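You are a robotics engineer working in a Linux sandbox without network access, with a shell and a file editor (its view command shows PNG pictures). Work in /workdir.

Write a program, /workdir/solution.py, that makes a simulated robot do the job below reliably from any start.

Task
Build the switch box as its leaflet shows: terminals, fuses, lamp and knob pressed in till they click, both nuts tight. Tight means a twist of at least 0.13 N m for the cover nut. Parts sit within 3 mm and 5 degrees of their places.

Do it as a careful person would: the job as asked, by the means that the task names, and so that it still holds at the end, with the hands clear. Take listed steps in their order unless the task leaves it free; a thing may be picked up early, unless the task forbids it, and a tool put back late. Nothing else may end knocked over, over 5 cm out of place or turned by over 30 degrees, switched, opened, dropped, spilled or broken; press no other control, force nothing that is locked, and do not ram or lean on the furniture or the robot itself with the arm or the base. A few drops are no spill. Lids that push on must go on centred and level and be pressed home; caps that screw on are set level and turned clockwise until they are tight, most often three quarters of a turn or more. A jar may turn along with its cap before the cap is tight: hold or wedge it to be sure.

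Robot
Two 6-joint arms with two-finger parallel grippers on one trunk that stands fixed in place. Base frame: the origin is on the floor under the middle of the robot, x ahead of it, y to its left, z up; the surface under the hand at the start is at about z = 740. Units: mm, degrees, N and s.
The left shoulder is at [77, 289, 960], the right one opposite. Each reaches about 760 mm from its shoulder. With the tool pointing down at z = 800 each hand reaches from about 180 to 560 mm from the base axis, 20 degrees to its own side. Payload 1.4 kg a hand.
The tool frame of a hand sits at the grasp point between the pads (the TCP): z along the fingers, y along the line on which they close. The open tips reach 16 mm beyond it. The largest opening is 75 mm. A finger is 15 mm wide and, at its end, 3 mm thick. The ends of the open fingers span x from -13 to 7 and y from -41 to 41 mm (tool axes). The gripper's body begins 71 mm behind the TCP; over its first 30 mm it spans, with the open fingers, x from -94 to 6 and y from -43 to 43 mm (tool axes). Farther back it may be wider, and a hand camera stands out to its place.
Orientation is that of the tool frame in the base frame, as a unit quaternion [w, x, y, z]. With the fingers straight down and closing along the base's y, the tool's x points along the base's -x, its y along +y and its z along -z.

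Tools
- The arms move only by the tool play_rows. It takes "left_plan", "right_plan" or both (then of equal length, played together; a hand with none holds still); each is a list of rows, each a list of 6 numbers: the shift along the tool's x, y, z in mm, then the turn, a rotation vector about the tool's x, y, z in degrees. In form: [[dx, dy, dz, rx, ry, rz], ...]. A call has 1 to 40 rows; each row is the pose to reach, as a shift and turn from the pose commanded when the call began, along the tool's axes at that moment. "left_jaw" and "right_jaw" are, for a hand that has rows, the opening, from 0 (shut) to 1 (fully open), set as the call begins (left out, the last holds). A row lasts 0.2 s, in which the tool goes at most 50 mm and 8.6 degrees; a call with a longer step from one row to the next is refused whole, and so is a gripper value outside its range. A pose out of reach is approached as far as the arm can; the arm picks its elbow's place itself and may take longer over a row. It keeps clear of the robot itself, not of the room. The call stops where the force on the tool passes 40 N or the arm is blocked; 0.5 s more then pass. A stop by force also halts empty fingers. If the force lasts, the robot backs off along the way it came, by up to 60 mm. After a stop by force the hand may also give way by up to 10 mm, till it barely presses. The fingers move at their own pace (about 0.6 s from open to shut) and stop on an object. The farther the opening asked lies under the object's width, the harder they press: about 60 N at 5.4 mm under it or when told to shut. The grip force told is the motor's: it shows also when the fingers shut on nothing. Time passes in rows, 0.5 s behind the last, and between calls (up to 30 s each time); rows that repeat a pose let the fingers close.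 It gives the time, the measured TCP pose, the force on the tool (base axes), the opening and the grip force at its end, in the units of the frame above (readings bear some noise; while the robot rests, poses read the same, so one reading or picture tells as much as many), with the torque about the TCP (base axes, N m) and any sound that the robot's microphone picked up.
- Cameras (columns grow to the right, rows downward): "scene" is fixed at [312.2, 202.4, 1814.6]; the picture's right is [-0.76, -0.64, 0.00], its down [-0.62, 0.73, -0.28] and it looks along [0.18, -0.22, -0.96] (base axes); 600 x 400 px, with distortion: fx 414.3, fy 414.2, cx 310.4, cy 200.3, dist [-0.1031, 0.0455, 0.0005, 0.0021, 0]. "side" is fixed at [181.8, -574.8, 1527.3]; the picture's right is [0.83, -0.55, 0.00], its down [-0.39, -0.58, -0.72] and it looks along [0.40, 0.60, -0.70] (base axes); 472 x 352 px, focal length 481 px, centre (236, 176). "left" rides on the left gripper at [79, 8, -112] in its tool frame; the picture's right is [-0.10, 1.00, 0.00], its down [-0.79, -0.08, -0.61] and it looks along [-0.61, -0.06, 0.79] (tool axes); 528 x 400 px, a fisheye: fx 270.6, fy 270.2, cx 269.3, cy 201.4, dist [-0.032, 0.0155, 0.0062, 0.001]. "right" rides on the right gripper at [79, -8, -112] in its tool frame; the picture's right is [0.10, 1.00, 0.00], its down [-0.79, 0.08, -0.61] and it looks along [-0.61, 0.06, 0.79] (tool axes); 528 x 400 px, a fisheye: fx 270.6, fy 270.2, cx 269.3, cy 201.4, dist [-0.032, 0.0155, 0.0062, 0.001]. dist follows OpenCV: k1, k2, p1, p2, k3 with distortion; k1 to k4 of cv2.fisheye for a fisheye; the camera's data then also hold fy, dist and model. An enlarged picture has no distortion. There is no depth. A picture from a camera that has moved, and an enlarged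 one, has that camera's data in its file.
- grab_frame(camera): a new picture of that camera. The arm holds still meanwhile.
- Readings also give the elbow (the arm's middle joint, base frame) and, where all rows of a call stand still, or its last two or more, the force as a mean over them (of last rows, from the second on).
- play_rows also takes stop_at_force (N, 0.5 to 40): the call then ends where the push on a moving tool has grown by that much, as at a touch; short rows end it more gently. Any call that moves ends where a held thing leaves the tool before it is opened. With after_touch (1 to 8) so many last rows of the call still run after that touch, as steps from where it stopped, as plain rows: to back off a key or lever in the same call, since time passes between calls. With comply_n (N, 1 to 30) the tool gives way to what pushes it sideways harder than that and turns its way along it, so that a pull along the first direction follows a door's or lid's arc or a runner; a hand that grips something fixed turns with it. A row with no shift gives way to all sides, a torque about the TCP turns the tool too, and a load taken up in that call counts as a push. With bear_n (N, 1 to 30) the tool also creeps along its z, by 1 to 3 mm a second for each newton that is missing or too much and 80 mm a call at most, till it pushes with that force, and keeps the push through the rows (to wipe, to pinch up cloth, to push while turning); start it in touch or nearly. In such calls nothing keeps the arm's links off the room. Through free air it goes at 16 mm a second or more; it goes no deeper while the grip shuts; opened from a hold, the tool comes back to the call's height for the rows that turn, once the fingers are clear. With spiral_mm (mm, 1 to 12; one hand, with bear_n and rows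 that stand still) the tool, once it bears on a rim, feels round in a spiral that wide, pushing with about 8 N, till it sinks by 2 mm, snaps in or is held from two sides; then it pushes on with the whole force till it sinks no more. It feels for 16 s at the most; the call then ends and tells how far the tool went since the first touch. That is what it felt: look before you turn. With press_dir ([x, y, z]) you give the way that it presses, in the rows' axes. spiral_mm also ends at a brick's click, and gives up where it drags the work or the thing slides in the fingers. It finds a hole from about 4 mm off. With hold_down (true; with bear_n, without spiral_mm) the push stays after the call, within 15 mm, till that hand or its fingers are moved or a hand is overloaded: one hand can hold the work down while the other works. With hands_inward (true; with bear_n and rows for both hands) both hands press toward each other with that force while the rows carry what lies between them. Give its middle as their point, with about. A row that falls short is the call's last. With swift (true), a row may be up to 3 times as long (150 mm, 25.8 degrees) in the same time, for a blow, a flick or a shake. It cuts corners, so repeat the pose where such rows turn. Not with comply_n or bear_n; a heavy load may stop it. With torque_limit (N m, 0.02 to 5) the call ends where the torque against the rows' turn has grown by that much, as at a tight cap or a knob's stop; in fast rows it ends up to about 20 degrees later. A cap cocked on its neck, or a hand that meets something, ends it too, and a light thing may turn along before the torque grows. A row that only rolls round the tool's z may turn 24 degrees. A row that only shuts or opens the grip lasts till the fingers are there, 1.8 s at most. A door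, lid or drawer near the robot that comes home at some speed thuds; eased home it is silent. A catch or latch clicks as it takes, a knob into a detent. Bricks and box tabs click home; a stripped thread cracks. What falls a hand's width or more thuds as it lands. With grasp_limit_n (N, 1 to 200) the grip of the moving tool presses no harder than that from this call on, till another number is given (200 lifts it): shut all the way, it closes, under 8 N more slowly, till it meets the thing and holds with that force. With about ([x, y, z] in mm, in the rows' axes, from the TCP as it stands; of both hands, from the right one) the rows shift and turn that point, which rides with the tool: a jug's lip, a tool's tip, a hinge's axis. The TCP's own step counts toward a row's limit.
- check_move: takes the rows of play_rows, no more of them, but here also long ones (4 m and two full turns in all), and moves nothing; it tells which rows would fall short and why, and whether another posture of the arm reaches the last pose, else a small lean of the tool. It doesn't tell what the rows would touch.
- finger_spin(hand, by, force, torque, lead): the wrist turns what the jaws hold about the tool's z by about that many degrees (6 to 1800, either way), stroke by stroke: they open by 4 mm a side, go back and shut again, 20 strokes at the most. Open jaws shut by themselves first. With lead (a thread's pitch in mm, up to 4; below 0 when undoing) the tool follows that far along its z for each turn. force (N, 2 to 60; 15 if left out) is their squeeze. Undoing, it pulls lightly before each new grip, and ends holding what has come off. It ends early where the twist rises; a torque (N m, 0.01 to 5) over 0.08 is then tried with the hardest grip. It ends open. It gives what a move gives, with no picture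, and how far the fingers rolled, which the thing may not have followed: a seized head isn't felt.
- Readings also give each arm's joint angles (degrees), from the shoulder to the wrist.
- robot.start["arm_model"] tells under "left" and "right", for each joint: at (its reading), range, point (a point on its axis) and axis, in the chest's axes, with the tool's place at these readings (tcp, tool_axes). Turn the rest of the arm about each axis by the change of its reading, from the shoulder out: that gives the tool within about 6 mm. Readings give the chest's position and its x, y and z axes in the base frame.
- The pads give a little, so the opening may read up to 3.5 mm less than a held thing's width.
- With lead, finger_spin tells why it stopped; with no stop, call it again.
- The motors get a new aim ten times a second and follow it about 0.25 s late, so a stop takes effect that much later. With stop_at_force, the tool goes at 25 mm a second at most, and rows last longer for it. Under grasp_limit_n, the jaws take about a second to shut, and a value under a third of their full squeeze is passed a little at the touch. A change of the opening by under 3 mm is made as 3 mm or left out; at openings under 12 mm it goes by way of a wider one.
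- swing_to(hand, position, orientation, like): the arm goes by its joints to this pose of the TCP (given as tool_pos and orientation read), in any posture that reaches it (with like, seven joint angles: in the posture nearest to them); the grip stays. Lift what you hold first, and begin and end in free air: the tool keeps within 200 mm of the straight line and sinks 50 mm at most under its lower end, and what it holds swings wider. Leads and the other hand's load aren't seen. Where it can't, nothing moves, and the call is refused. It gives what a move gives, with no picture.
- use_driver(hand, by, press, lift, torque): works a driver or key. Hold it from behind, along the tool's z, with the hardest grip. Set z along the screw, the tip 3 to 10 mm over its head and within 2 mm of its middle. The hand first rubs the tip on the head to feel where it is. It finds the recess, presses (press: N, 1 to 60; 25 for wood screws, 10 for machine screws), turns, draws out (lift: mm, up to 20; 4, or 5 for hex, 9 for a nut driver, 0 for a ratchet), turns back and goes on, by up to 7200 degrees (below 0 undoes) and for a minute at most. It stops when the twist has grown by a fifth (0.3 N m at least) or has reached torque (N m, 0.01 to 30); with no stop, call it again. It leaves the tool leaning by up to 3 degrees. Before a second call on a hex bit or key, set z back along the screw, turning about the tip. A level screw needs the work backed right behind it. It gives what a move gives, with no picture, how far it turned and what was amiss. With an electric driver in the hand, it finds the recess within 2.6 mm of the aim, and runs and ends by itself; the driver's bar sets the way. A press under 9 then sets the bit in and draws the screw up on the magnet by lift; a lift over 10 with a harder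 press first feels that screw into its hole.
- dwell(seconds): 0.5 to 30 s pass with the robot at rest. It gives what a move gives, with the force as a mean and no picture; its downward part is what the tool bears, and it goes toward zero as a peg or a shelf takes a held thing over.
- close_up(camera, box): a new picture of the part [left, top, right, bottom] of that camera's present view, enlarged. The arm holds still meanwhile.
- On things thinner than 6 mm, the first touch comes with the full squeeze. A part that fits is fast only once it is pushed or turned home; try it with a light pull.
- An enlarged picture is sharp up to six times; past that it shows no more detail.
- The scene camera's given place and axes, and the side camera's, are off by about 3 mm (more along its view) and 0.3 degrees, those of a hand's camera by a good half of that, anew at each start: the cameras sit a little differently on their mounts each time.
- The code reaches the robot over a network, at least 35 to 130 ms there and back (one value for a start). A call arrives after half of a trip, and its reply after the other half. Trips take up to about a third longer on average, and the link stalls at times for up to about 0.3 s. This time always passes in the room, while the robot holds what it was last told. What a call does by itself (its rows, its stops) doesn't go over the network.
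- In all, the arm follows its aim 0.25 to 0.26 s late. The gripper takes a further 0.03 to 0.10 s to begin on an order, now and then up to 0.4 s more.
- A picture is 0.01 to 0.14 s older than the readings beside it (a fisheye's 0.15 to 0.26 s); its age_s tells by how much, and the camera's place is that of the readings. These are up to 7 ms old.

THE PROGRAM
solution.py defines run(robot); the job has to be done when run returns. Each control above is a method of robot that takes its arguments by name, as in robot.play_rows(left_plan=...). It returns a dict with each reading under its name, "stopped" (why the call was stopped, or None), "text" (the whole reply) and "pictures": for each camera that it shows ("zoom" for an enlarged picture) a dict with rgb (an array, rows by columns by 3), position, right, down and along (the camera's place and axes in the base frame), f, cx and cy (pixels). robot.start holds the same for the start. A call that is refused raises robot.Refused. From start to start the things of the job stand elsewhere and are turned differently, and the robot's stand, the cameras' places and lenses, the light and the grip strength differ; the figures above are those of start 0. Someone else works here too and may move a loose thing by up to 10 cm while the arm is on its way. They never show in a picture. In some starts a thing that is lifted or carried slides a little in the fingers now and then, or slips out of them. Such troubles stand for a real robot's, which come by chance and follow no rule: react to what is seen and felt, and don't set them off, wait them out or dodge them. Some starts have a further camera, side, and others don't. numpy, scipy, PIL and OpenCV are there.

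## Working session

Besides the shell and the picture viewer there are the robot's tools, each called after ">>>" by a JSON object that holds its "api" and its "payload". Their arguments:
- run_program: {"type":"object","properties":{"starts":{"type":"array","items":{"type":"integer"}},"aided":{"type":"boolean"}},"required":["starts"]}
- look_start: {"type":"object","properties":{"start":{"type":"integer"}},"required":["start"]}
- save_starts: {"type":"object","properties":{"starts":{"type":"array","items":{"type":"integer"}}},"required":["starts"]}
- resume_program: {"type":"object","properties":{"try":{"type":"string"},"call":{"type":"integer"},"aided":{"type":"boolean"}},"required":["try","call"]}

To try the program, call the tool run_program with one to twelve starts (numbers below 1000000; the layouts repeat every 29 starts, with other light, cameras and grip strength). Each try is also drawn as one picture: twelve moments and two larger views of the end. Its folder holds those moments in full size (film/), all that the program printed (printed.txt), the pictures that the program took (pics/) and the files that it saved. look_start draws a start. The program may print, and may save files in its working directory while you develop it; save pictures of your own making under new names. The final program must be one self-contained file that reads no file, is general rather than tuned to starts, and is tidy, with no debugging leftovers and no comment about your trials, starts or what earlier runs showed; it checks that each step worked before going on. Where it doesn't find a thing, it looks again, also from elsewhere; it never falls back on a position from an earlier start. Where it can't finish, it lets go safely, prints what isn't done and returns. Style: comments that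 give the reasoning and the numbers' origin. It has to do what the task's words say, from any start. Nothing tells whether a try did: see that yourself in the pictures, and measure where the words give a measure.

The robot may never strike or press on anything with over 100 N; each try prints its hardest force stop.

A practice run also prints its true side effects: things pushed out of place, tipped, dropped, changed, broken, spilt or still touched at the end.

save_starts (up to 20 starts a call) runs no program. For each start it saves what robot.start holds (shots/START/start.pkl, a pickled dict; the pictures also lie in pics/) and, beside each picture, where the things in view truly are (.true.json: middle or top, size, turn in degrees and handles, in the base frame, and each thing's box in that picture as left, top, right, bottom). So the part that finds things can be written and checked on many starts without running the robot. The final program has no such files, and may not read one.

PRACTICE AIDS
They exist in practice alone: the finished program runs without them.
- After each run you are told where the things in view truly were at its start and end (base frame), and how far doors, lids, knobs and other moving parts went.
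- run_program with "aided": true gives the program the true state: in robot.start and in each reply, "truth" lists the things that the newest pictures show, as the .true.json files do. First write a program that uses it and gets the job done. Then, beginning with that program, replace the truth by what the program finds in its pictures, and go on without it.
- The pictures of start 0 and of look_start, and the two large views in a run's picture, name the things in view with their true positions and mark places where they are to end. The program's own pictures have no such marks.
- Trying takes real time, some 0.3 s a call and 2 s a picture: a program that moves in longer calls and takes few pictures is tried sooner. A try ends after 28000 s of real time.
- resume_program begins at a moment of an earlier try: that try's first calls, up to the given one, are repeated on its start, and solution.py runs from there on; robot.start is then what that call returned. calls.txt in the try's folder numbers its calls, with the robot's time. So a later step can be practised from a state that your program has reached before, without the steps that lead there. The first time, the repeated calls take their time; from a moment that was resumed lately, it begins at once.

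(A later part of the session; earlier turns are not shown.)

```bash
cd /workdir; cat lib/things.py
```

```text
from arm import *

# ----------------------------------------------------------------------------------------------------
# The parts and the bench
# ----------------------------------------------------------------------------------------------------

UPRIGHT, ON_SIDE, ON_END, UPSIDE_DOWN, ON_COLLAR = (turn(v) for v in (0 * X, 90 * X, 90 * Y, 180 * X, 53 * X))
BOARD_TOP = 752.0       # the table's height, as the task gives it, and the board's thickness


class Kind:
    """A kind of part: its shape, the ways it lies, those it may be laid down in, and how it can be gripped.

    A grip is the line on which the fingers close, the point between them, the part's width there and, if not all will
    do, the fingers' leans round that line. The first `seating` grips leave the fingers room at the part's seat."""

    def __init__(self, name, shape, lies, rests, grips, seating, likeness, weight=0.0):
        self.name, self.shape, self.weight = name, shape, weight
        self.lies, self.rests = ([shift(-Z * apply(T, shape.corners)[:, 2].min()) @ T for T in ways]
                                 for ways in (lies, rests))
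        self.twins = np.array([turn(Z * 360 * k / likeness) for k in range(likeness)])     # turns that don't show
        self.round = likeness > 2
        self.radius = norm(shape.corners).max()
        self.foot, self.crown = shape.low[2] * Z, np.r_[grips[0][1][:2], shape.high[2]]
        grasps = []
        for k, (line, point, width, *leans) in enumerate(grips):
            closings = (line, -line) if line[2] or likeness == 1 else (line,)
            for lean, depth, closing in itertools.product(leans or range(0, 360, 5), (1.5, 4, 7, 10), closings):
                along = rot(line * lean) @ (X if line[2] else -Z)
                G = frame(np.c_[np.cross(closing, along), closing, along], point + (depth - TIP) * along)
                if shape.distance(apply(G, SKIN + SKIN_OPENING * width)).min() > 0:
                    # A tapered finger that gets too deep between a part's pins or feet jams there, so it stays 2.5 mm short.
                    grasps.append((shift(-2.5 * line[2] * along) @ G, width, depth, k < seating))
        self.grasps, self.widths, self.depths, self.seats_by = (np.array(v) for v in zip(*grasps))

    def up(self, T):
        """The direction of the part at T that would be straight up in the lie that it is nearest to."""
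        ups = np.vstack([(T @ self.twins)[:, :3, :3] @ lie[2, :3] for lie in (UPRIGHT, *self.lies)])
        return ups[ups[:, 2].argmax()]

    def nearest_twin(self, T, like):
        """The pose that looks the same as T and is turned least from `like`."""
        if self.round:
            side = inv(T) @ like
            return T @ turn(Z * np.degrees(np.arctan2(side[1, 0] - side[0, 1], side[0, 0] + side[1, 1])))
        return min(T @ self.twins, key=lambda twin: norm(rvec(inv(like) @ twin)))


EVERY_WAY = (ON_SIDE, UPRIGHT, UPSIDE_DOWN, ON_END)
# Leaning fingers keep off the next terminal on the rail only if they grip high and off the middle.
TERMINAL = Kind('terminal', terminal_shape(), EVERY_WAY, (UPRIGHT, ON_SIDE),
                [(X, 3 * Z, 40), (X, 8 * Z, 40), (X, 10 * Z - 4 * Y, 40, *range(-55, -15, 5)), (Y, 4 * Z, 14), (Z, 3 * Z, 22)], 3, 2)
FUSE = Kind('fuse', fuse_shape(), (ON_SIDE, UPSIDE_DOWN, ON_END), (ON_SIDE, ON_END),
            [(X, 5 * Z, 42), (Y, 6 * Z, 18), (Z, 5 * Z, 18)], 2, 2)
GROMMET = Kind('grommet', grommet_shape(), (UPRIGHT, ON_SIDE, UPSIDE_DOWN, ON_END), (UPRIGHT, ON_SIDE),
               [(Y, 4 * Z, 13), (X, 0 * Z, 28), (Z, 0 * Z, 25)], 1, 2)
NUT = Kind('nut', nut_shape(), (UPRIGHT, UPSIDE_DOWN, ON_SIDE, ON_COLLAR), (UPRIGHT, UPSIDE_DOWN, ON_SIDE),
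           [(X, 2.5 * Z, 21.4)], 1, 24)
KNOB = Kind('knob', knob_shape(), (UPRIGHT, UPSIDE_DOWN, ON_SIDE), (UPRIGHT, UPSIDE_DOWN, ON_SIDE),
            [(X, 0 * Z, 27.4)], 1, 24)
# A fallen lamp lies on its bezel, and tips onto its dome or its stem.
LAMP = Kind('lamp', lamp_shape(), (UPRIGHT, turn(102 * X), ON_SIDE, turn(76 * X)), (UPRIGHT,), [(X, 10 * Z, 17.5)], 1, 24)
COVER = Kind('cover', cover_shape(), (UPRIGHT,), (), [(Y, np.array([10, 0, 15.0]), 60)], 1, 1, 2.1)


class Part:
    """A part and its pose (None while that is unknown).

    It is `seated` once it has entered its seat, `fast` once it has clicked or is tight, and `done` once it is seen home."""

    def __init__(self, name, kind, tone, T=None):
        self.name, self.kind, self.tone, self.T = name, kind, tone, T
        self.seated = self.fast = self.done = False
        # How often the fingers have missed it since they last moved it, have shoved it, and have met a stop with it.
        self.misses = self.shoves = self.stops = 0


class Seat:
    """Where a part belongs, in the box's frame, and how it gets there.

    It is lined up `gap` mm over its first touch, which is `entry` mm over the seat, to `within` (see Arm.settle);
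    if it has play only one way, it is `tight` across that. It then slides freely down to `loose` mm over the seat,
    and is made fast by a 'click', by its 'thread' or by a light 'push'."""

    def __init__(self, p, fastening, entry, loose, tight=None, within=(0.6, 2.5, 1.2, 1.2), gap=4.0):
        self.T, self.fastening, self.entry, self.loose = shift(p), fastening, entry, loose
        self.tight, self.within, self.gap = tight, within, gap


class Bench:
    """Where everything is. The box stands loose on the board, and is in `doubt` by some mm after a touch."""

    def __init__(self, parts, board=None, box=None):
        self.parts, self.board, self.box, self.doubt = parts, board, box, 0.3
        self.ghosts = []        # kinds and places of parts that the scene camera is not to be believed about
        self.cover = next(part for part in parts if part.kind is COVER)

    def at(self, x, y, z):
        return self.board @ shift((x, y, z))

    def landmark(self):
        """The shape that tells best where the box is, and its pose."""
        return (COVER.shape, self.cover.T) if self.cover.seated else (BOX, self.box)

    def move_box(self, old, new):
        """Moves the box, with all that is in it, on the level as a landmark has moved."""
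        change = shift((new - old)[:3, 3] * [1, 1, 0]) @ turn(Z * rvec(new @ inv(old))[2], old[:3, 3])
        self.box, self.doubt = change @ self.box, 0.3
        for part in self.parts:
            if part.seated:
                part.T = change @ part.T

    def vacant(self, spot):
        return all(norm(spot - part.T[:3, 3]) > 9 for part in self.parts if part.T is not None)

    def solids(self, but=None):
        """The things that must not be touched and those that had better not be, as shapes with their poses."""
        # Where a part has come to lie well off the board's end, the table is evidently free.
        strayed = but is not None and but.T is not None and abs((but.T - self.board)[:3, 3] @ self.board[:3, 1]) > BOARD_HALF[1] + 45
        fixed, loose = [(BOX, self.box), (FIXTURES, self.board)], [(BEHIND_BOARD if strayed else SURROUNDINGS, self.board)]
        for part in self.parts:
            if part is not but and part.T is not None:
                (fixed if part.seated or part.kind is COVER else loose).append((part.kind.shape, part.T))
        return fixed, loose

    def floor(self, points, but=None):
        """The height of the fixed things under each point."""
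        fixed = [(GROUND, self.board)] + self.solids(but)[0]
        return np.max([shape.top(apply(inv(T), points)) + T[2, 3] for shape, T in fixed], axis=0)

    def clearance(self, points, but=None, doubt=0.0):
        """How far points, each in `doubt` by so many mm, keep from the ground, fixed things and loose ones."""
        doubt = doubt + np.zeros(len(points))
        gaps = []
        for group in ([(GROUND, self.board)], *self.solids(but)):
            gap = 25.0
            for shape, T in group:
                local = (points - T[:3, 3]) @ T[:3, :3]
                near = ((local > shape.low - gap) & (local < shape.high + gap)).all(axis=1)
                if near.any():
                    gap = min(gap, (shape.distance(local[near]) - doubt[near]).min())
            gaps.append(gap)
        return gaps

    def gripper_clearance(self, T, openings, but=None):
        """The same for the gripper at T. A degree's error in its lean puts its far ends in doubt."""
        points = np.vstack([apply(T, SKIN + SKIN_OPENING * opening) for opening in openings])
        low = points[:, 2] < self.box[2, 3] + 110
        return self.clearance(points[low], but, np.tile(0.017 * norm(SKIN - TIP * Z), len(openings))[low])

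    def free_spots(self, part, count=12):
        """Places on the board with room to lay a part down, well apart; roomy ones near the robot come first."""
        ring = np.array([(0, 0, 10), *[rot(Z * a) @ (r, 0, 10) for a in range(0, 360, 30) for r in (12, 25)]])
        grid = np.array(list(itertools.product(range(-130, 120, 20), range(-290, 291, 20), [0])))
        points = apply(self.board, (grid[:, None] + ring).reshape(-1, 3))
        room = np.full(len(points), 40.0)
        for shape, T in sum(self.solids(part), []):
            local = apply(inv(T), points)
            near = ((local > shape.low - 40) & (local < shape.high + 40)).all(axis=1)
            room[near] = np.minimum(room[near], shape.distance(local[near]))
        room = room.reshape(len(grid), -1).min(axis=1)
        worth, spots = np.where(room > 10, 100 + room - 0.15 * grid[:, 0], 0), []
        while len(spots) < count and worth.max() > 0:
            spots.append(grid[worth.argmax()])
            worth[norm(grid - spots[-1]) < 65] = 0
        return [self.at(*spot) for spot in spots]

    def stands(self, kind):
        """The poses in which the board's fixtures hold this kind of part."""
        if kind is FUSE:
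            return [self.at(x, y, NEST_TOP + 4) for x, y in NESTS]
        return [self.at(*LAMP_RING, 16)] if kind is LAMP else []

    def free_nests(self, part):
        nests = self.stands(FUSE) if part.kind is FUSE else []
        return [T for T in nests if self.clearance(apply(T, FUSE.shape.skin), part)[2] > 5]


# ----------------------------------------------------------------------------------------------------
# Planning: which hand takes a part how, and where it is laid down to be taken anew
# ----------------------------------------------------------------------------------------------------

LIFT = 55.0             # takes a part's foot from the box's floor over its rim
PICK_ROOM, RELEASE_ROOM = (14.0, 7.0), (14.0, 9.0, 5.0)     # how much wider than a part the fingers come, and leave
SHOVE_OPENING = 12.0    # no part passes between the fingers
TIP_EDGE = np.array([FINGER_FRONT, 0, TIP])     # where shut fingers that lean outward touch first
LAST_RESORT = 20.0      # a cost above that of any other chain of moves


class Move:
    """A part is taken at `start` and put at `end`.

    The tool is at `grasp` in the part's frame, and its fingers come `room` mm wider than the part."""

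    def __init__(self, arm, part, index, start, end, room, last):
        self.arm, self.part, self.index, self.start, self.end = arm, part, index, start, end
        self.grasp, self.width, self.room, self.last = part.kind.grasps[index], part.kind.widths[index], room, last
        self.nested = part.kind is FUSE and end[2, 2] > 0.9 and not last


def shortfall(value, enough, least):
    """A cost that grows from 0 where a value is `enough` to 1 at its `least`, and bars anything below."""
    return np.where(value < least, np.inf, np.clip((enough - value) / (enough - least), 0, 1) ** 2)


class Place:
    """A place where a part may lie: the `poses` that look alike there, and the `costs` of holding it in them."""

    def __init__(self, poses, costs, rooms, toll, rise):
        self.poses, self.costs, self.rooms, self.toll, self.rise = poses, costs, rooms, toll, rise
        self.checked = np.zeros(costs.shape[2], bool)       # the grasps whose collisions are in the costs


class Planner:
    """Finds the cheapest chain of moves that takes a part to its seat.

    A move costs 1, and more with little room for the joints or the gripper. Reach is worked out for every
    place and grasp at once; collisions, which take longer, only for the places that a best chain uses."""

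    def __init__(self, bench, arms, part):
        self.bench, self.arms, self.part, self.kind, self.lows = bench, arms, part, part.kind, {}

    def place(self, T, floor, rooms, toll=np.inf, rise=0.0):
        """A place with its costs by arm, pose and grasp, as if nothing but a level floor were in the way."""
        kind, poses = self.kind, T @ self.kind.twins
        tools = poses[:, None] @ kind.grasps
        key = (poses[:, 2] - [0, 0, 0, floor]).round(2).tobytes()
        if key not in self.lows:
            up = tools[..., 2, :3]
            self.lows[key] = (up @ SKIN_HULL.T).min(axis=-1) + tools[..., 2, 3] - floor - np.abs(up[..., 1]) * kind.widths / 2
        open_to = (self.lows[key] > 0) & (tools[..., 2, 2] < -0.35)
        costs = np.full((len(self.arms), *open_to.shape), np.inf, np.float32)
        for cost, arm in zip(costs, self.arms):
            room = arm.room(shift(Z * rise) @ tools[open_to])
            cost[open_to] = 0.8 * shortfall(room, 9, 1.5) + 0.1 * (1 + tools[open_to][:, 2, 2])
        return Place(poses, costs, rooms, toll, rise)

    def crowd_cost(self, place, pose, g):
        """The cost of the gripper's nearness to other things, with the best of the place's openings."""
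        T, width, options = place.poses[pose] @ self.kind.grasps[g], self.kind.widths[g], []
        for k, room in enumerate(place.rooms):
            opening = min(width + room, FULL_OPENING)
            ground, fixed, loose = self.bench.gripper_clearance(T, [opening, width], self.part)
            # To graze a fixed thing is worse than three moves more, and to jostle a loose one is the last resort.
            options.append((0.3 * shortfall(ground, 3, 0.3) + 3 * shortfall(fixed, 5, -3) + 3 * (fixed < 0.3)
                            + 15 * shortfall(loose, 4, -15) + LAST_RESORT * (loose < -2) + 0.3 * k, room))
            if options[0][0] < 0.3:
                break
        cost, room = min(options)
        # A finger can slide closely past a neighbour only once the seat guides the part.
        if place.rise and fixed < 1.5:
            cost += 3 * (self.bench.gripper_clearance(shift(Z * 0.8 * place.rise) @ T, [width], self.part)[1] < 1.5)
        return cost, room

    def add_crowding(self, place, wanted):
        """Adds the collisions' costs for each wanted grasp's most promising poses, and bars its others."""
        costs = place.costs
        for g in np.flatnonzero(wanted & ~place.checked & np.isfinite(costs).any(axis=(0, 1))):
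            best = np.full(len(self.arms), np.inf)
            for rank, pose in enumerate(np.argsort(costs[:, :, g].min(axis=0))):
                if rank < 30 and (costs[:, pose, g] < best - 0.03).any():
                    costs[:, pose, g] += self.crowd_cost(place, pose, g)[0]
                    best = np.minimum(best, costs[:, pose, g])
                else:
                    costs[:, pose, g] = np.inf
        place.checked |= wanted

    def stops(self):
        """The poses in which the part can be laid down on the way, each with a toll for how shaky it is."""
        kind, yaws = self.kind, [turn(Z * a) for a in range(0, 360, 30)]
        stops = [(T, 0.2) for T in self.bench.free_nests(self.part)]
        # A part that has fallen awkwardly may have to be turned on the level before a hand can tip it over.
        now = max(kind.lies, key=lambda lie: ((self.part.T @ kind.twins)[:, 2, :3] @ lie[2, :3]).max())
        rests = kind.rests + [now] * (kind is not COVER and not any(np.allclose(now, rest) for rest in kind.rests))
        for spot, rest in itertools.product(self.bench.free_spots(self.part), rests):
            level = abs(rest[2, 2]) > 0.9
            stops += [(spot @ yaw @ rest, 0.1 if rest[2, 3] < 15 else 0.6)
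                      for yaw in (yaws if not level else yaws[:1] if kind.round else yaws[:6])]
        return stops

    def goal(self, seat):
        """The seat as a place. Upright fingers press best, the camera should see the part, and a nut needs long strokes."""
        kind, T = self.kind, self.bench.box @ seat.T
        place = self.place(T, self.bench.box[2, 3], RELEASE_ROOM[-1:], rise=seat.entry)
        place.costs += np.where(kind.seats_by, 0.5 * (1 + kind.grasps[:, 2, 2]), np.inf)
        eyes = (inv(self.bench.box) @ place.poses[:, None] @ kind.grasps @ self.arms[0].mount)[..., :3, 3] + Z * seat.entry
        place.costs += 0.7 * BOX.hides(eyes.reshape(-1, 3), apply(seat.T, Z * seat.entry)).reshape(eyes.shape[:2])
        sights = eyes - apply(seat.T, Z * seat.entry)
        if seat.tight is not None:      # a picture errs most along the line of sight, so that should run across the tight way
            place.costs += 5 * shortfall(90 - np.abs(90 - angle(sights, seat.tight)), 22, 0)
        if kind is LAMP:                # from straight above, its bezel hides its stem and the hole
            place.costs += shortfall(angle(sights, Z), 25, 0)
        for cost, arm in zip(place.costs, self.arms) if seat.fastening == 'thread' else ():
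            start, span = strokes(arm, T, kind.grasps)
            middles = shift(Z * seat.entry) @ T @ np.array([turn(Z * yaw) for yaw in start - span / 2]) @ kind.grasps
            # A hand that leans by over 47 degrees sweeps round below the box's rim.
            cost += shortfall(span, 200, 60) + shortfall(arm.room(middles), 9, 1.5) + np.where(kind.grasps[:, 2, 2] > -0.68, np.inf, 0)
        return place

    def plan(self, seat, avoid):
        """The cost and the chain of moves to the seat, if any. Holds (arm, grasp) to `avoid` are those that have failed."""
        kind, top = self.kind, self.bench.box[2, 3]
        fees = np.tile(1 + 0.25 * shortfall(kind.depths, 9, 0), (len(self.arms), 1))
        for arm, g in avoid:
            fees[self.arms.index(arm)] += 0.6 * self.like(g) * (kind.widths == kind.widths[g])
        places = [self.place(self.part.T, top - BOARD, PICK_ROOM), self.goal(seat)]
        cost, chain = self.search(places, fees.ravel())
        if cost > 2.3:          # two moves cost at least that
            places += [self.place(T, top, PICK_ROOM[:1], toll) for T, toll in self.stops()]
            cost, chain = self.search(places, fees.ravel())
        return cost, [self.move(places[a], hold, places[b], b == 1) for a, hold, b in chain]

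    def like(self, g):
        """Which grasps come from about the same side as this one."""
        return norm(self.kind.grasps[:, :3, 2] - self.kind.grasps[g, :3, 2]) < 0.2

    def search(self, places, fees):
        """The cheapest chain whose collisions have all been looked into, and its cost."""
        table = np.array([place.costs.min(axis=1).ravel() for place in places])
        while True:
            cost, chain = self.cheapest(table, fees, np.array([place.toll for place in places]))
            used = [(p, hold % len(self.kind.grasps)) for a, hold, b in chain for p in (a, b)]
            if all(places[p].checked[g] for p, g in used):
                return cost, chain
            for p, g in used:
                if not places[p].checked[g]:
                    self.add_crowding(places[p], self.like(g))
                    table[p] = places[p].costs.min(axis=1).ravel()

    @staticmethod
    def cheapest(table, fees, tolls):
        """Links (place, hold, place) from place 0 to place 1, given each place's cost for each hold."""
        holds, stages, best = table[0] + fees, [], (np.inf, [])
        for length in range(1, 6):
            ends = holds + table[1]
            if ends.min() < best[0]:
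                chain, hold, place = [], ends.argmin(), 1
                for came_from, brought_by in reversed(stages):
                    chain.insert(0, (came_from[hold], hold, place))
                    place = came_from[hold]
                    hold = brought_by[place]
                best = ends.min(), [(0, hold, place)] + chain
            if best[0] < length + 1.1:
                break
            laid = table + holds.astype(np.float32)
            taken = table + (laid.min(axis=1) + tolls).astype(np.float32)[:, None]
            stages.append((taken.argmin(axis=0), laid.argmin(axis=1)))
            holds = taken.min(axis=0) + fees
        return best

    def move(self, source, hold, goal, last):
        side, g = divmod(hold, len(self.kind.grasps))
        start, end = (place.costs[side, :, g].argmin() for place in (source, goal))
        room = self.crowd_cost(source, start, g)[1]
        move = Move(self.arms[side], self.part, g, source.poses[start], goal.poses[end], room, last)
        move.costs = (source.costs[side, :, g].min(), goal.costs[side, :, g].min())
        return move


def best_shove(bench, arms, part):
    """How to shove a part that is hard to get at into the open and toward the robot.

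    Returns the arm and the tool's first and last pose, or None."""
    shape, middle = part.kind.shape, part.T[:3, 3]
    skin, fingers = apply(part.T, shape.skin), SKIN + SKIN_OPENING * SHOVE_OPENING
    least = np.minimum(bench.clearance(skin, part), 4) - 1.5
    bases, ways = np.array([BASE[arm.hand] for arm in arms]), []
    for way in (rot(Z * a) @ X for a in range(0, 360, 15)):
        for length in range(10, 91, 10):
            gaps = bench.clearance(skin + way * length, part)
            # The part has to slide on as it lies, and not tumble off the board.
            if (gaps < least).any() or gaps[0] > least[0] + 3:
                break
            nearer = norm(middle - bases).min() - norm(middle + way * length - bases).min()
            ways += [(min(nearer, 55) + min(gaps[1:]) + 0.1 * length, length, way)] if length >= 30 else []
    for _, length, way in sorted(ways, key=lambda option: -option[0])[:30]:
        options = []
        for arm, lean, yaw in itertools.product(arms, (15, 30, 38, 45), range(-90, 91, 30)):
            R = pointing((0, 0, 0), heading(middle - BASE[arm.hand]), lean) @ turn(Z * yaw)
            low = apply(R, fingers)[:, 2].min()
            T = shift(np.r_[middle[:2], max(skin[:, 2].min() + 4, middle[2] - 4) - low] - apply(R, TIP * Z) * [1, 1, 0]) @ R
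            for back in range(16, 61, 4) if arm.room(T) > 1.5 else ():
                start, end = shift(-way * back) @ T, shift(way * (length - back + 8)) @ T
                if shape.distance(apply(inv(part.T) @ start, fingers)).min() > 5:
                    gaps = np.min([bench.gripper_clearance(between(start, end, share), [SHOVE_OPENING], part)
                                   for share in np.linspace(0, 1, 5)], axis=0)
                    # Fingers that go abreast keep the part from turning aside.
                    options.append((shortfall(min(arm.room(start), arm.room(end)), 9, 1.5) + shortfall(min(gaps), 5, 0.5)
                                    + abs(R[:3, 1] @ way), arm, start, end))
                    break
        best = min(options, key=lambda option: option[0], default=[np.inf])
        if best[0] < np.inf:
            return best[1:]
    return None


def best_push(bench, arms, part):
    """The arm, and the pose of its tool, in which the shut fingers press on a seated part with the least give."""
    crown, options = apply(part.T, part.kind.crown), []
    for arm, lean, yaw in itertools.product(arms, range(5, 56, 5), range(-60, 61, 20)):
        R = pointing((0, 0, 0), heading(crown - BASE[arm.hand]) + yaw, lean)
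        T = shift(crown - apply(R, TIP_EDGE)) @ R
        if arm.room(T) > 1.5:
            q = arm.joints(T)
            give = norm(jacobian(arm.hand, q, TIP_EDGE)[:3] @ arm.loading(-Z, TIP_EDGE, q=q))      # 4 to 8 mm for each N
            crowding = 3 * shortfall(min(bench.gripper_clearance(T, [0], part)), 6, -1)
            options.append((give / 3 + shortfall(arm.room(T), 9, 1.5) + crowding, arm, T))
    best = min(options, key=lambda option: option[0], default=[np.inf])
    return best[1:] if best[0] < np.inf else None


def strokes(arm, seat, grasps):
    """For each grasp of a nut on its stud, the longest clockwise stroke that the arm can follow: start, degrees."""
    yaws = np.arange(180, -180, -6)
    T = (seat @ np.array([turn(Z * yaw) for yaw in yaws]))[:, None] @ grasps
    follows = arm.room(T) > 4
    run, longest, last = np.zeros((3, len(grasps)))
    for k in range(2 * len(yaws)):
        run = (run + 1) * follows[k % len(yaws)]
        last, longest = np.where(run > longest, k, last), np.maximum(run, longest)
    return 180 - 6 * (last - longest + 1), 6 * (longest - 1)
```

```bash
cd /workdir; cat lib/hands.py
```

```text
from finding import *

# ----------------------------------------------------------------------------------------------------
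# What the hands do
# ----------------------------------------------------------------------------------------------------

PARKED = np.array([50, -15, 98, 80, 0, 0.0])     # the left arm's joints beside the board, out of the cameras' way
PADS = (TIP - 5) * Z                            # about where the pads hold a part
LIGHT_GRIP, HARDEST_GRIP = 15, 200              # limits in N; the fingers slip on a nut at about 0.006 N m for each N
STEADY_PUSH, CLICK_FORCES = 8, (14, 20, 25, 30, 35)     # N; with friction, the last reads close to the robot's stop at 40
PITCH, NUT_ROOM = 1.0, 9.0                      # an M6 thread; how much the fingers open to go back
TIGHTENING = 0.2                                # N m: half as much again as the task asks


class Mishap(Exception):
    """A step did not go as meant; the bench has to be looked at anew."""


class Hand:
    """An arm at the bench, and the part that it holds."""

    def __init__(self, arm, bench):
        self.arm, self.bench, self.parked = arm, bench, PARKED * [SIDE[arm.hand], 1, 1, 1, 1, 1]
        # The part, its pose in the tool's frame, its width, and the tool's pose when it took the part.
        self.part, self.grip, self.width, self.taken_at = None, None, 0, None

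    # Going about

    def clearance(self, T, opening):
        gaps = self.bench.gripper_clearance(T, [opening], self.part)
        if self.part:
            gaps += self.bench.clearance(apply(T @ self.grip, self.part.kind.shape.skin), self.part)
        return min(gaps)

    def travel(self, q, opening=None):
        """Goes to the joints q through free air, the shoulder raising the arm on the way as far as is needed."""
        arm = self.arm
        if not arm.aim_known:
            arm.swing(arm.q)
        wide = max(arm.opening, opening or 0)
        enough = min(20, *(self.clearance(arm.tool(end), wide) - 1 for end in (arm.q, q)))
        for bump in (0, 3, 6, 10, 15, 22, 30):
            n = int(max((np.abs(q - arm.q) / [3.5, 3.5, 3.5, 5, 5, 6]).max(), bump / 1.5)) + 2
            share = (1 - np.cos(np.pi * np.arange(1, n + 1) / n)) / 2
            path = arm.q + np.outer(share, q - arm.q) - np.outer(np.sin(np.pi * share) ** 0.6 * bump, np.eye(6)[1])
            path[-1] = q
            if all(self.clearance(arm.tool(step), wide) > enough for step in path):
                break
        arm.follow(path, opening)

    def hover(self, T, opening=None):
        self.travel(self.arm.joints(self.arm.lifted(T, LIFT)), opening)

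    def park(self):
        if np.abs(self.arm.q - self.parked).max() > 8:
            self.travel(self.parked)
        self.arm.aim_known = False      # when the robot stops the other arm, it resets this one's aim too

    # Looking

    def look(self, points, but=None, margin=0):
        """A picture of these points in which the hand's load and all things but one count as screens."""
        view = self.arm.look(points, margin)
        view.screens += [(part.kind.shape, part.T, 1.0) for part in self.bench.parts
                         if part is not but and part is not self.part and part.T is not None
                         and view.inside(view.project(part.T[:3, 3]), -150 - 10 * part.kind.radius)]
        if self.part and self.part is not but:
            view.screens.append((self.part.kind.shape, self.arm.tool() @ self.grip, 2.5))
        return view

    def sight(self, spot):
        """Learns where the tool and the box truly are from what shows of the box round a spot."""
        arm = self.arm
        shape, T = self.bench.landmark()
        eye, points = arm.camera()[:3, 3], apply(T, shape.points)
        # A cover in the hand hides all but the box's near wall, so that has to show from end to end.
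        for cone, doubt in ((48, 0), (60, 3)) if self.part is self.bench.cover else ((30, 0), (42, 3)):
            view = self.look(np.vstack([points[angle(points - eye, spot - eye) < cone], spot]), margin=50)
            view.screens = [screen for screen in view.screens if screen[0] is not shape]
            view.screens += [] if shape is BOX else [(BOX, self.bench.box, 0.5)]
            seen = arm.learn(view, shape, T, play=self.bench.doubt + doubt)
            if seen is not None:
                self.bench.move_box(T, seen)
                trace('box', untwist(inv(self.bench.board) @ self.bench.box))
                return
        raise Mishap('the %s hand does not find the box' % arm.hand)

    def viewpoints(self, spot, distances):
        """The joints at which the camera sees a spot past the open fingers, from one of these distances."""
        arm, poses = self.arm, []
        for yaw, lean, far in itertools.product(range(-120, 121, 20), range(-10, 51, 10), distances):
            T = pointing((0, 0, 0), yaw, lean)
            T = shift(spot - apply(T @ arm.mount, unit((0, -0.3, 1)) * far)) @ T
            if joint_room(ik(arm.hand, T)) > 7 and trunk_room(T) > 0 and T[2, 3] > BOARD_TOP + 115 and T[0, 3] < spot[0] + 40:
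                poses.append(T)
        return np.reshape([arm.joints(T) for T in poses], (-1, 6))

    def calibrate(self):
        """Learns the arm's errors from its own fingers and from views of the box in very different postures."""
        arm, joints = self.arm, self.viewpoints(apply(self.bench.box, 30 * Z), (230, 280))
        apart, found = 1000 - np.abs(joints[:, 3:] - [40, 0, 0]).sum(axis=1), 0
        for _ in range(9):
            q = joints[apart.argmax()]
            apart = np.minimum(apart, norm((joints - q) * [2, 2, 1, 1, 1.5, 0.5]))
            self.travel(q, FULL_OPENING)
            if not found:
                view = arm.look(apply(arm.tool(), [(0, y, z) for y in (-55, 55) for z in (-15, 20)]))
                view.screens = []
                arm.learn(view, gripper_shape(arm.opening), np.eye(4), on_hand=True)
            view = self.look(apply(self.bench.box, BOX.corners), margin=0 if found else 150)
            found += arm.learn(view, BOX, self.bench.box) is not None
            if found == 5:
                return True
        return found > 1

    def slant(self, spot, q):
        """How many degrees off straight above the camera sees a spot from, at the joints q."""
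        return angle(self.arm.camera(q)[:3, 3] - spot, Z)

    def vantages(self, spot, distances, slants):
        """For each slant, the joints from which the camera sees a spot most nearly so."""
        joints = self.viewpoints(spot, distances)
        return [min(joints, default=self.arm.q, key=lambda q: abs(self.slant(spot, q) - slant) + 0.1 * abs(q[5]))
                for slant in slants]

    def look_over(self, spot, radius):
        """A picture of all that is round a spot."""
        self.travel(*self.vantages(spot, (300, 340), [0]), FULL_OPENING)
        return self.look(spot + np.array([rot(Z * a) @ X * radius for a in range(0, 360, 45)]))

    def refit(self, part, starts, deviations):
        """The fit to a new picture of a part that should lie near one of these poses, the first by preference."""
        shape, fits = part.kind.shape, []
        view = self.look(apply(starts[0], shape.corners), part, 30)
        view.screens += [(BOX, self.bench.box, 0.5), (FIXTURES, self.bench.board, 0.3)]
        scale = view.f / norm((view.T - starts[0])[:3, 3])
        for T in starts:
            spread = level_spread(T, *deviations)
            tries = [T] + search(view, shape, T, 2.5 * max(deviations[:2]) * scale, (-8, 0, 8), 3)
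            fits += [Fit([view], shape, start, spread, prior=T) for start in tries]
            for fit in fits[-len(tries):]:
                fit.worth = fit.evidence(view, 1.6 * scale) * (1 if T is starts[0] else 0.85) - 0.15 * fit.strain
        fit = max(fits, key=lambda fit: fit.worth)
        trace('refit', part.name, fit.count, fit.found, fit.strain, fit.T[:3, 3], (fit.T - starts[0])[:3, 3], rvec(fit.T @ inv(starts[0])), np.array([f.worth for f in fits]), view=view, items=[(shape, fit.T)])
        return fit

    def holding(self):
        """Whether the fingers stand as they should on the part. The pads give by about 1 mm."""
        return abs(self.arm.opening + 1 - self.width) < 3

    def check_grip(self):
        """Measures how the part sits in the fingers. The pads square it; it can shift only in their plane."""
        arm, shape = self.arm, self.part.kind.shape
        if not self.holding():
            raise Mishap('the %s is not in the fingers' % self.part.name)
        view = self.look(apply(arm.tool() @ self.grip, shape.corners), self.part, 40)
        view.screens.append((BOX, self.bench.box, 0.5))
        scale = view.f / norm((view.T - arm.tool() @ self.grip)[:3, 3])

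        def best(swings, doubt, reach):
            spread = spread_in(inv(self.grip) @ shift(PADS), (3, 0.5, 3, 1, doubt, 1))
            priors = [arm.tool() @ turn(Y * swing, PADS) @ self.grip for swing in swings]
            fits = [Fit([view], shape, start, spread, prior=T) for T in priors for start in [T] + search(view, shape, T, reach, count=2)]
            return max(((fit.evidence(view, 1.6 * scale) - 0.15 * fit.strain, fit) for fit in fits), key=lambda pair: pair[0])
        # An outline tells a swing badly from a shift, and the part has seldom swung.
        (worth, fit), (slid_worth, slid) = best((0,), 1.5, 30), best(range(-30, 31, 10), 6, 90)
        # Among many poses a wrong one may fit passably, so a big slide has to fit much better.
        fit = slid if slid_worth > 1.15 * abs(worth) + 3 and slid.found > 0.5 else fit
        trace('grip', self.part.name, arm.opening, fit.count, fit.found, fit.strain, untwist(shift(-PADS) @ inv(arm.tool()) @ fit.T @ inv(self.grip) @ shift(PADS)), view=view, items=[(shape, fit.T)])
        if fit.count < 30:      # the box's wall hides the part
            return
        if fit.found < 0.35:
            raise Mishap('the %s does not sit in the fingers as it should' % self.part.name)
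        self.grip = inv(arm.tool()) @ fit.T

    # Taking and leaving

    def reachable(self, T, opening, part, leeway):
        """Whether the tool can be at T to hold the part. Its clearance has a margin, which `leeway` takes back."""
        ground, fixed, _ = self.bench.gripper_clearance(T, [opening], part)
        return self.arm.room(T) > 0 and min(ground, fixed) > -leeway

    def approach(self, part, tool, opening):
        """Hovers over a tool pose and looks at the part again. Returns that pose put right, or None if it is far off."""
        kind, lies = part.kind, part.T
        self.hover(tool, opening)
        # From above, a small part looks much the same when it is turned over, end for end.
        flipped = [] if kind is COVER else [lies @ turn(180 * X)]
        fit = self.refit(part, [lies] + flipped, (4, 1.5, 0.7 if angle(kind.up(lies), Z) < 1 else 4, 6))
        if fit.found < 0.42:
            self.bench.ghosts.append((kind, lies[:3, 3]))
            raise Mishap('the %s is not where it was' % part.name)
        part.T = kind.nearest_twin(fit.T, lies)
        change = untwist(inv(lies) @ part.T)
        return part.T @ inv(lies) @ tool if norm(change[:3]) < 9 and norm(change[3:]) < 12 else None

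    def shove(self, part, start, end):
        """Pushes a part along with the fingertips."""
        T = self.approach(part, start, SHOVE_OPENING)
        if T is not None:
            aside = shift((T - start)[:3, 3] * [1, 1, 0])
            part.misses, part.shoves = 0, part.shoves + 1
            self.arm.go(aside @ start, 30)
            self.arm.go(aside @ end, 30)
            trace('shoved', self.arm.miss(aside @ end), self.arm.force)
            self.rise()

    def pick(self, part, move):
        """Takes a part. Returns False, with its pose put right, if it does not lie as the move needs it."""
        arm, kind = self.arm, part.kind
        opening = min(move.width + move.room, FULL_OPENING)
        T = self.approach(part, move.start @ move.grasp, opening)
        if T is None:
            return False
        part.misses += 1
        above = arm.lifted(T, apply(part.T, kind.shape.corners)[:, 2].max() - apply(T, TIP * Z)[2] + 7)
        arm.go(above)
        arm.settle(above, TIP * Z, (min(1.5, move.room / 6), 4, 2, 2), 3)
        arm.go(T, 25)
        arm.settle(T, TIP * Z, (2, 2, 2.5, 2.5), 2)
        miss = arm.miss(T, TIP * Z)
        trace('at grasp', miss)
        if norm(miss[:3]) > 6:
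            raise Mishap('the fingers meet something at the %s' % part.name)
        # The pads centre and square the part; what the tool misses in their plane stays.
        off = untwist(shift(-PADS) @ inv(arm.tool()) @ T @ shift(PADS)) * [1, 0, 1, 0, 1, 0]
        self.grip, self.width = shift(PADS) @ twist(off) @ shift(-PADS) @ inv(move.grasp), move.width
        arm.jaws(0, grasp_limit_n=HARDEST_GRIP)
        trace('shut', arm.opening, arm.squeeze)
        if not (self.holding() and self.comes_up(kind.weight)):
            arm.load = 0, None
            self.relax()
            arm.jaws(opening)
            raise Mishap('the fingers do not get the %s' % part.name)
        self.part, self.taken_at, part.T, part.misses = part, T, None, 0
        arm.go(arm.lifted(T, LIFT), 50)
        return True

    def comes_up(self, weight):
        """Whether a short lift, which pulls with a few N at most, shows that the fingers have caught nothing fixed."""
        arm = self.arm
        arm.load, raised = (weight, self.grip[:3, 3]), arm.lifted(arm.tool(), 25)
        arm.go(raised, 50, rests=1)
        trace('comes up', arm.miss(raised), arm.force)
        return arm.miss(raised)[2] < 15

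    def rise(self):
        self.arm.go(self.arm.lifted(self.arm.tool(), LIFT), 50)

    def relax(self):
        self.arm.ramp(self.arm.slack_aim(), int(np.abs(self.arm.aim - self.arm.q).max() / 5) + 1)

    def release(self):
        """Takes the strain off the arm, opens the fingers as far as there is room and draws them straight up."""
        arm, part = self.arm, self.part
        arm.load = 0, None
        self.relax()
        roomy = (room for room in RELEASE_ROOM if min(self.bench.gripper_clearance(arm.tool(), [self.width + room], part)) > 1)
        arm.jaws(self.width + next(roomy, RELEASE_ROOM[-1]), grasp_limit_n=HARDEST_GRIP)
        self.part = None
        self.rise()

    def placing(self, end, tilts):
        """The tool's pose for putting the part, as it is held now, at `end`, with the first tilt that leaves room."""
        corners = self.part.kind.shape.corners
        for leeway, tilt in itertools.product((1, 3.5), tilts):
            T = end @ inv(self.grip) @ turn(Y * tilt, self.grip[:3, 3])
            T = shift(Z * (apply(end, corners)[:, 2].min() - apply(T @ self.grip, corners)[:, 2].min())) @ T
            if self.reachable(T, self.width, self.part, leeway):
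                return T
        raise Mishap('the %s has slid too far in the fingers' % self.part.name)
< truncated lines 272-288 >
...T), move.end[:3, 3] - Z * 10)
        if move.nested:
            arm.learn(self.look(apply(move.end, 2 * part.kind.shape.corners)), FIXTURES, self.bench.board, play=0.7)
        above = arm.raised(T, foot, 5) if not move.nested else shift(Z * 14) @ T
        arm.go(above)
        arm.settle(above, foot, (1.2, 3, 2, 2) if move.nested else (5, 3, 2, 5), 3)
        if move.nested:
            arm.go(shift(-Z * 2) @ T, 20)
        else:
            arm.play(arm.lowering(2.5 - arm.miss(T, foot)[2], foot))
        miss = arm.miss(T, foot)
        trace('laid', miss, arm.force)
        self.release()
        part.T = shift(-miss[:3] * [1, 1, 0]) @ move.end

    def put_back(self):
        """Sets the part down where it was taken, however it sits in the fingers now."""
        points = apply(self.taken_at @ self.grip, self.part.kind.shape.skin)
        T = shift(Z * max(0, (self.bench.floor(points, self.part) - points[:, 2]).max() - 1)) @ self.taken_at
        self.hover(T)
        self.arm.go(T, 30)
        self.release()

    def withdraw(self):
        """Leaves off whatever was going on, with the fingers empty, and parks."""
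        arm = self.arm
        if not self.part:
            arm.load, self.width = (0, None), arm.opening
        # A stop may come just as the fingers shut on something, and that must not be carried off unawares.
        caught = not self.part and arm.told_to_shut and arm.opening > 3
        if caught or self.part and (self.part.seated or arm.opening < 5):
            self.release()
        elif self.clearance(arm.tool(), arm.opening) < 20:
            self.relax()
            self.rise()
        if self.part:
            self.put_back()
        self.park()

    # Seating

    def land(self, seat, end, aside):
        """Lines the part up over `end` (box's frame), a little aside, and lowers it past the first touch.

        Returns the tool's pose when the part is home and the part's foot in the tool's frame, or None if the arm
        would not stand where it should."""
        arm, bench = self.arm, self.bench

        def poised():
            foot = apply(self.grip, self.part.kind.foot)
            return arm.raised(bench.box @ shift(aside + Z * seat.entry) @ end @ inv(self.grip), foot, seat.gap), foot
        for _ in range(3):
            self.sight((bench.box @ end)[:3, 3])
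            if norm(arm.miss(*poised())[:3]) < 6:
                break
            arm.go(poised()[0])
        self.check_grip()
        above, foot = poised()
        if norm(arm.miss(above, foot)[3:]) > 8 or arm.settle(above, foot, seat.within, 7) > 2.5:
            return None
        arm.play(arm.lowering(seat.gap + 7 - arm.miss(above, foot)[2], foot))
        bench.doubt = 2.0
        trace('landed', aside, arm.miss(bench.box @ end @ inv(self.grip), foot), arm.force, arm.q)
        return bench.box @ shift(aside) @ end @ inv(self.grip), foot

    def press(self, home, point, force, height=0.0):
        """Presses down toward a height over the pose `home`. Returns the height that a point of the tool gets to."""
        self.arm.ramp(self.arm.pressing(shift(Z * height) @ home, point, force), 3)
        trace('press', force, self.arm.miss(home, point), self.arm.force, self.arm.sounds)
        return FLEX * force - self.arm.miss(home, point)[2]

    def back_off(self, seat, home, foot, more=0):
        """Draws the part up off its seat so gently that one that has caught keeps the hand down. Returns its height."""
        self.relax()
        self.arm.go(self.arm.raised(shift(Z * seat.entry) @ home, foot, seat.gap + more), 25)
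        trace('backed off', -self.arm.miss(home, foot)[2], self.arm.force, self.arm.sounds)
        return -self.arm.miss(home, foot)[2]

    def asides(self, seat, end):
        """How far aside to try the part, in turn. A picture errs most along the line of sight."""
        if seat.tight is not None:
            return [0.5 * k * seat.tight for k in (0, 1, -1, 0, 2, -2, 3, -3, 1, -1)]
        along = 1.5 * unit((end - end @ inv(self.grip) @ self.arm.mount)[:3, 3] * [1, 1, 0])
        steps = [(0, 0), (1, 0), (-1, 0), (0, 1), (0, -1), (0, 0), (2, 0), (1, 1), (-1, -1), (1, -1), (-1, 1), (-2, 0)]
        return steps @ np.array([along, np.cross(Z, along)])

    def enter(self, seat, end):
        """Gets the part started on its seat, trying a little to each side in turn, and slides it as far as it goes."""
        arm, landing, deep, asides = self.arm, None, seat.entry - 1.8, self.asides(seat, end)
        for _ in range(len(asides)):
            if not landing:
                self.carry(self.bench.box @ end)
            arm.sounds.clear()
            landing = self.land(seat, end, asides[0])
            if not landing:
                self.rise()
                continue
            (home, foot), asides = landing, asides[1:]
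            height = -arm.miss(home, foot)[2]
            # A chamfer may need a push to guide the part in.
            for force in (2, 7) if seat.fastening == 'click' else (2,):
                if height > deep:
                    height = self.press(home, foot, force, seat.entry - 2)
            if height > deep or norm(arm.miss(home, foot)[:2]) > 5:
                height = self.back_off(seat, home, foot)
            if height < deep:
                if height > seat.loose + 3:
                    arm.go(shift(Z * seat.loose) @ home, 25)
                    trace('slid', arm.miss(home, foot), arm.force)
                # If a steady push does not take a part down to its catch, it stands beside its seat.
                if (seat.fastening != 'click' or self.press(home, foot, STEADY_PUSH) < seat.loose or self.clicked()
                        or self.back_off(seat, home, foot) < deep):
                    return home, foot
        raise Mishap('the %s does not go in' % self.part.name)

    def press_home(self, seat, home, point):
        """Presses a part home; one that is to click, harder and harder till it does."""
        if seat.fastening != 'click':
            self.press(home, point, 5)
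            return
        pushing = False
        for force in itertools.takewhile(lambda _: not self.clicked(), CLICK_FORCES):
            try:
                if not pushing:
                    self.press(home, point, STEADY_PUSH)
                pushing = True
                if not self.clicked():
                    self.arm.pulse(force - STEADY_PUSH, point)
                    trace('press', force, self.arm.miss(home, point), self.arm.force, self.arm.sounds)
            except Blocked:
                pushing = False     # the robot ends a hard push by itself, which may well have been enough
                trace('press', force, 'BLOCKED', self.arm.sounds)

    def clicked(self):
        return any('snap' in sound for sound in self.arm.sounds)

    def insert(self, seat, move):
        """Puts the part on its seat, presses it home and leaves it there."""
        part, end = self.part, inv(self.bench.box) @ move.end
        if seat.fastening == 'thread':
            end = seat.T @ turn(Z * np.mean(self.stroke_ends(seat, move)))
        home, foot = self.enter(seat, end)
        part.T, part.seated = self.bench.box @ end, True
        move.end = part.T
        self.press_home(seat, home, foot)
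        part.fast = seat.fastening == 'push' or seat.fastening == 'click' and self.clicked()
        # A part that has not clicked may stand askew and would fall over, so it is better taken anew.
        # After the robot's own stops, the hand's aim may be several mm off.
        if seat.fastening == 'click' and not part.fast and part.stops < 2 and self.back_off(seat, home, foot, 8) > seat.entry:
            part.T, part.seated, part.stops = None, False, part.stops + 1
            raise Mishap('the %s does not click' % part.name)
        self.release()

    def inspect(self, part, seat, move, repeat):
        """Looks how a seated part stands, from where the hand seated it or from other sides. Returns its height."""
        spot = part.T[:3, 3]
        joints = [self.arm.joints(self.arm.lifted(frame(move.end[:3, :3], spot) @ move.grasp, LIFT))]
        # From straight above, a picture hardly tells the height.
        joints = joints * int(self.slant(spot, joints[0]) > 22) + self.vantages(spot, (200, 240), (40, 25))
        for q in np.roll(joints, -(repeat // 3), axis=0):
            if np.abs(q - self.arm.q).max() > 12:
                self.travel(q)
            part.seated = part.kind is not COVER        # the cover is not to be checked against itself
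            try:
                self.sight(part.T[:3, 3])
            except Mishap:
                continue
            finally:
                part.seated = True
            home = part.kind.nearest_twin(self.bench.box @ seat.T, part.T)
            # One picture can't tell a height from a shift toward the camera; but the seat leaves little room to shift.
            fit = self.refit(part, [shift(Z * share * seat.entry) @ home for share in (0, 0.5)], (0.3, 3, 0.7, 1.5))
            off = untwist(inv(home) @ fit.T)
            trace('INSPECT', part.name, off, fit.found)
            if fit.found > 0.35 and norm(off[:2]) < 3:
                # The cover's holes have some play on the studs, about as much as a picture errs.
                part.T = home @ twist(off * [0.5, 0.5, 0, 0, 0, 0.5 * (not part.kind.round)])
                return off[2]
        part.seated = part.fast = False
        raise Mishap('the %s is not on its seat' % part.name)

    def push(self, part, seat, T, height):
        """Presses a part home that stands `height` mm over its seat, with the shut fingers at about the pose T."""
        arm = self.arm
        self.hover(T, 0)
        self.sight(part.T[:3, 3])
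        home = shift(apply(part.T, part.kind.crown) - apply(T, TIP_EDGE)) @ T
        above = arm.raised(shift(Z * max(height, 0)) @ home, TIP_EDGE, 5)
        arm.go(above)
        arm.settle(above, TIP_EDGE, (1.2, 3, 3, 5), 4)
        arm.sounds.clear()
        arm.play(arm.lowering(9 - arm.miss(above, TIP_EDGE)[2], TIP_EDGE))
        self.bench.doubt = 2.0
        self.press_home(seat, home, TIP_EDGE)
        self.relax()
        self.rise()
        part.fast = part.fast or seat.fastening == 'push' or self.clicked()

    # Screwing

    def stroke_ends(self, seat, move):
        """The nut's yaws between which the arm can follow it, held by the move's grasp, and keep clear."""
        T = self.bench.box @ seat.T
        start, span = (value[0] for value in strokes(self.arm, T, move.grasp[None]))
        ends = []
        for sense in (1, -1):
            yaws = start - span / 2 + sense * np.arange(0, min(span / 2 - 3, 81), 8)
            clear = itertools.takewhile(lambda yaw: self.reachable(T @ turn(Z * yaw) @ move.grasp, move.width + NUT_ROOM, move.part, 1.5), yaws)
            ends.append([yaws[0], *clear][-1])
        return ends

    def screw(self, nut, seat, move, height):
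        """Turns a nut down that stands `height` mm over its seat, and tightens it.

        It is run down by a grip so light that the fingers slip on it before the box would turn along."""
        arm, bench = self.arm, self.bench
        first, last = self.stroke_ends(seat, move)
        foot, opening, bias = apply(inv(move.grasp), NUT.foot), move.width + NUT_ROOM, np.zeros(3)
        if first - last < 30:
            raise Mishap('there is no room to turn the nut')

        def pose(yaw, offset=(0, 0, 0)):
            return shift(offset) @ bench.box @ shift(Z * (max(height, 0) + 0.5)) @ seat.T @ turn(Z * yaw) @ move.grasp

        def sweep(start, end, step, offset=np.zeros(3)):
            share = np.linspace(0, 1, int(abs(end - start) / step) + 3)[1:]
            share = share / 2 + (1 - np.cos(np.pi * share)) / 4
            return [arm.joints(pose(start + (end - start) * s, offset * s)) for s in share]
        height, self.width = min(height - 0.5, seat.loose), move.width
        self.hover(pose(first), opening)
        self.sight(nut.T[:3, 3])
        arm.go(pose(first, Z * 14))
        arm.settle(pose(first, Z * 14), foot, (1.5, 4, 2, 5), 3)
        arm.go(pose(first), 25)
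        for count in itertools.count(1):
            if norm(arm.miss(pose(first), foot)[:3]) > 3:
                arm.settle(pose(first), foot, (2, 2, 3, 8), 3)
            bench.doubt = 2.0
            if height > 0.3:
                arm.load = -5, foot
                arm.follow([arm.q] * 4 + sweep(first, last, 12), 0, rests=2, swift=True, grasp_limit_n=LIGHT_GRIP)
                trace('stroke', count, height, arm.miss(pose(last), foot), arm.torque, arm.force, arm.opening, arm.squeeze)
                # Fingers that slip round the nut also slide down it.
                height = min(height, 0 if height < 2 and arm.miss(pose(last), foot)[2] > 6 else np.inf)
            else:
                stop = self.tighten(nut, move, first - last)
                if stop is not None:
                    # One stop may have another cause; a tight nut stops a second stroke too, as it begins.
                    nut.fast, nut.stops = nut.stops > 0 and stop < 25, nut.stops + 1
                    self.release()
                    return
                self.part, arm.load = None, (0, None)
                self.relax()
            held, arm.load = self.holding(), (0, None)
            height -= PITCH * (first - last) / 360
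            # The quick way back ends a little off, and always alike.
            arm.follow([arm.q] * 2 + sweep(last, first, 16, bias), opening, swift=True)
            bias = np.clip(bias + 0.4 * arm.miss(pose(first), foot)[:3], -5, 5)
            trace('back', arm.miss(pose(first), foot), bias)
            if not held:
                raise Mishap('the fingers miss the nut')
            if height < -1:
                self.rise()
                return
            if count % 5 == 0 or height <= 0.3:
                self.sight(nut.T[:3, 3])

    def tighten(self, nut, move, span):
        """One slow stroke with the hardest grip, pressing so that the box stays. Returns where it stops, if it does."""
        arm, foot = self.arm, apply(inv(move.grasp), NUT.foot)
        arm.jaws(0, grasp_limit_n=HARDEST_GRIP)
        if not self.holding():
            raise Mishap('the fingers miss the nut')
        self.part, self.grip, start = nut, inv(move.grasp), arm.tool()
        arm.load = -12, foot
        arm.follow([arm.q], rests=1)
        try:
            arm.follow([arm.joints(turn(-Z * degrees, apply(start, foot)) @ start) for degrees in np.arange(4, span, 4)],
                       torque_limit=TIGHTENING)
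        except Blocked as stop:
            trace('tighten stop', stop, arm.torque, arm.force, arm.squeeze, arm.miss(start, foot), arm.sounds)
            if 'torque' not in str(stop) or not self.holding():
                raise
            return arm.miss(start)[5]
        trace('tighten free', arm.torque, arm.force, arm.squeeze, arm.miss(start, foot), arm.sounds)
        return None
```

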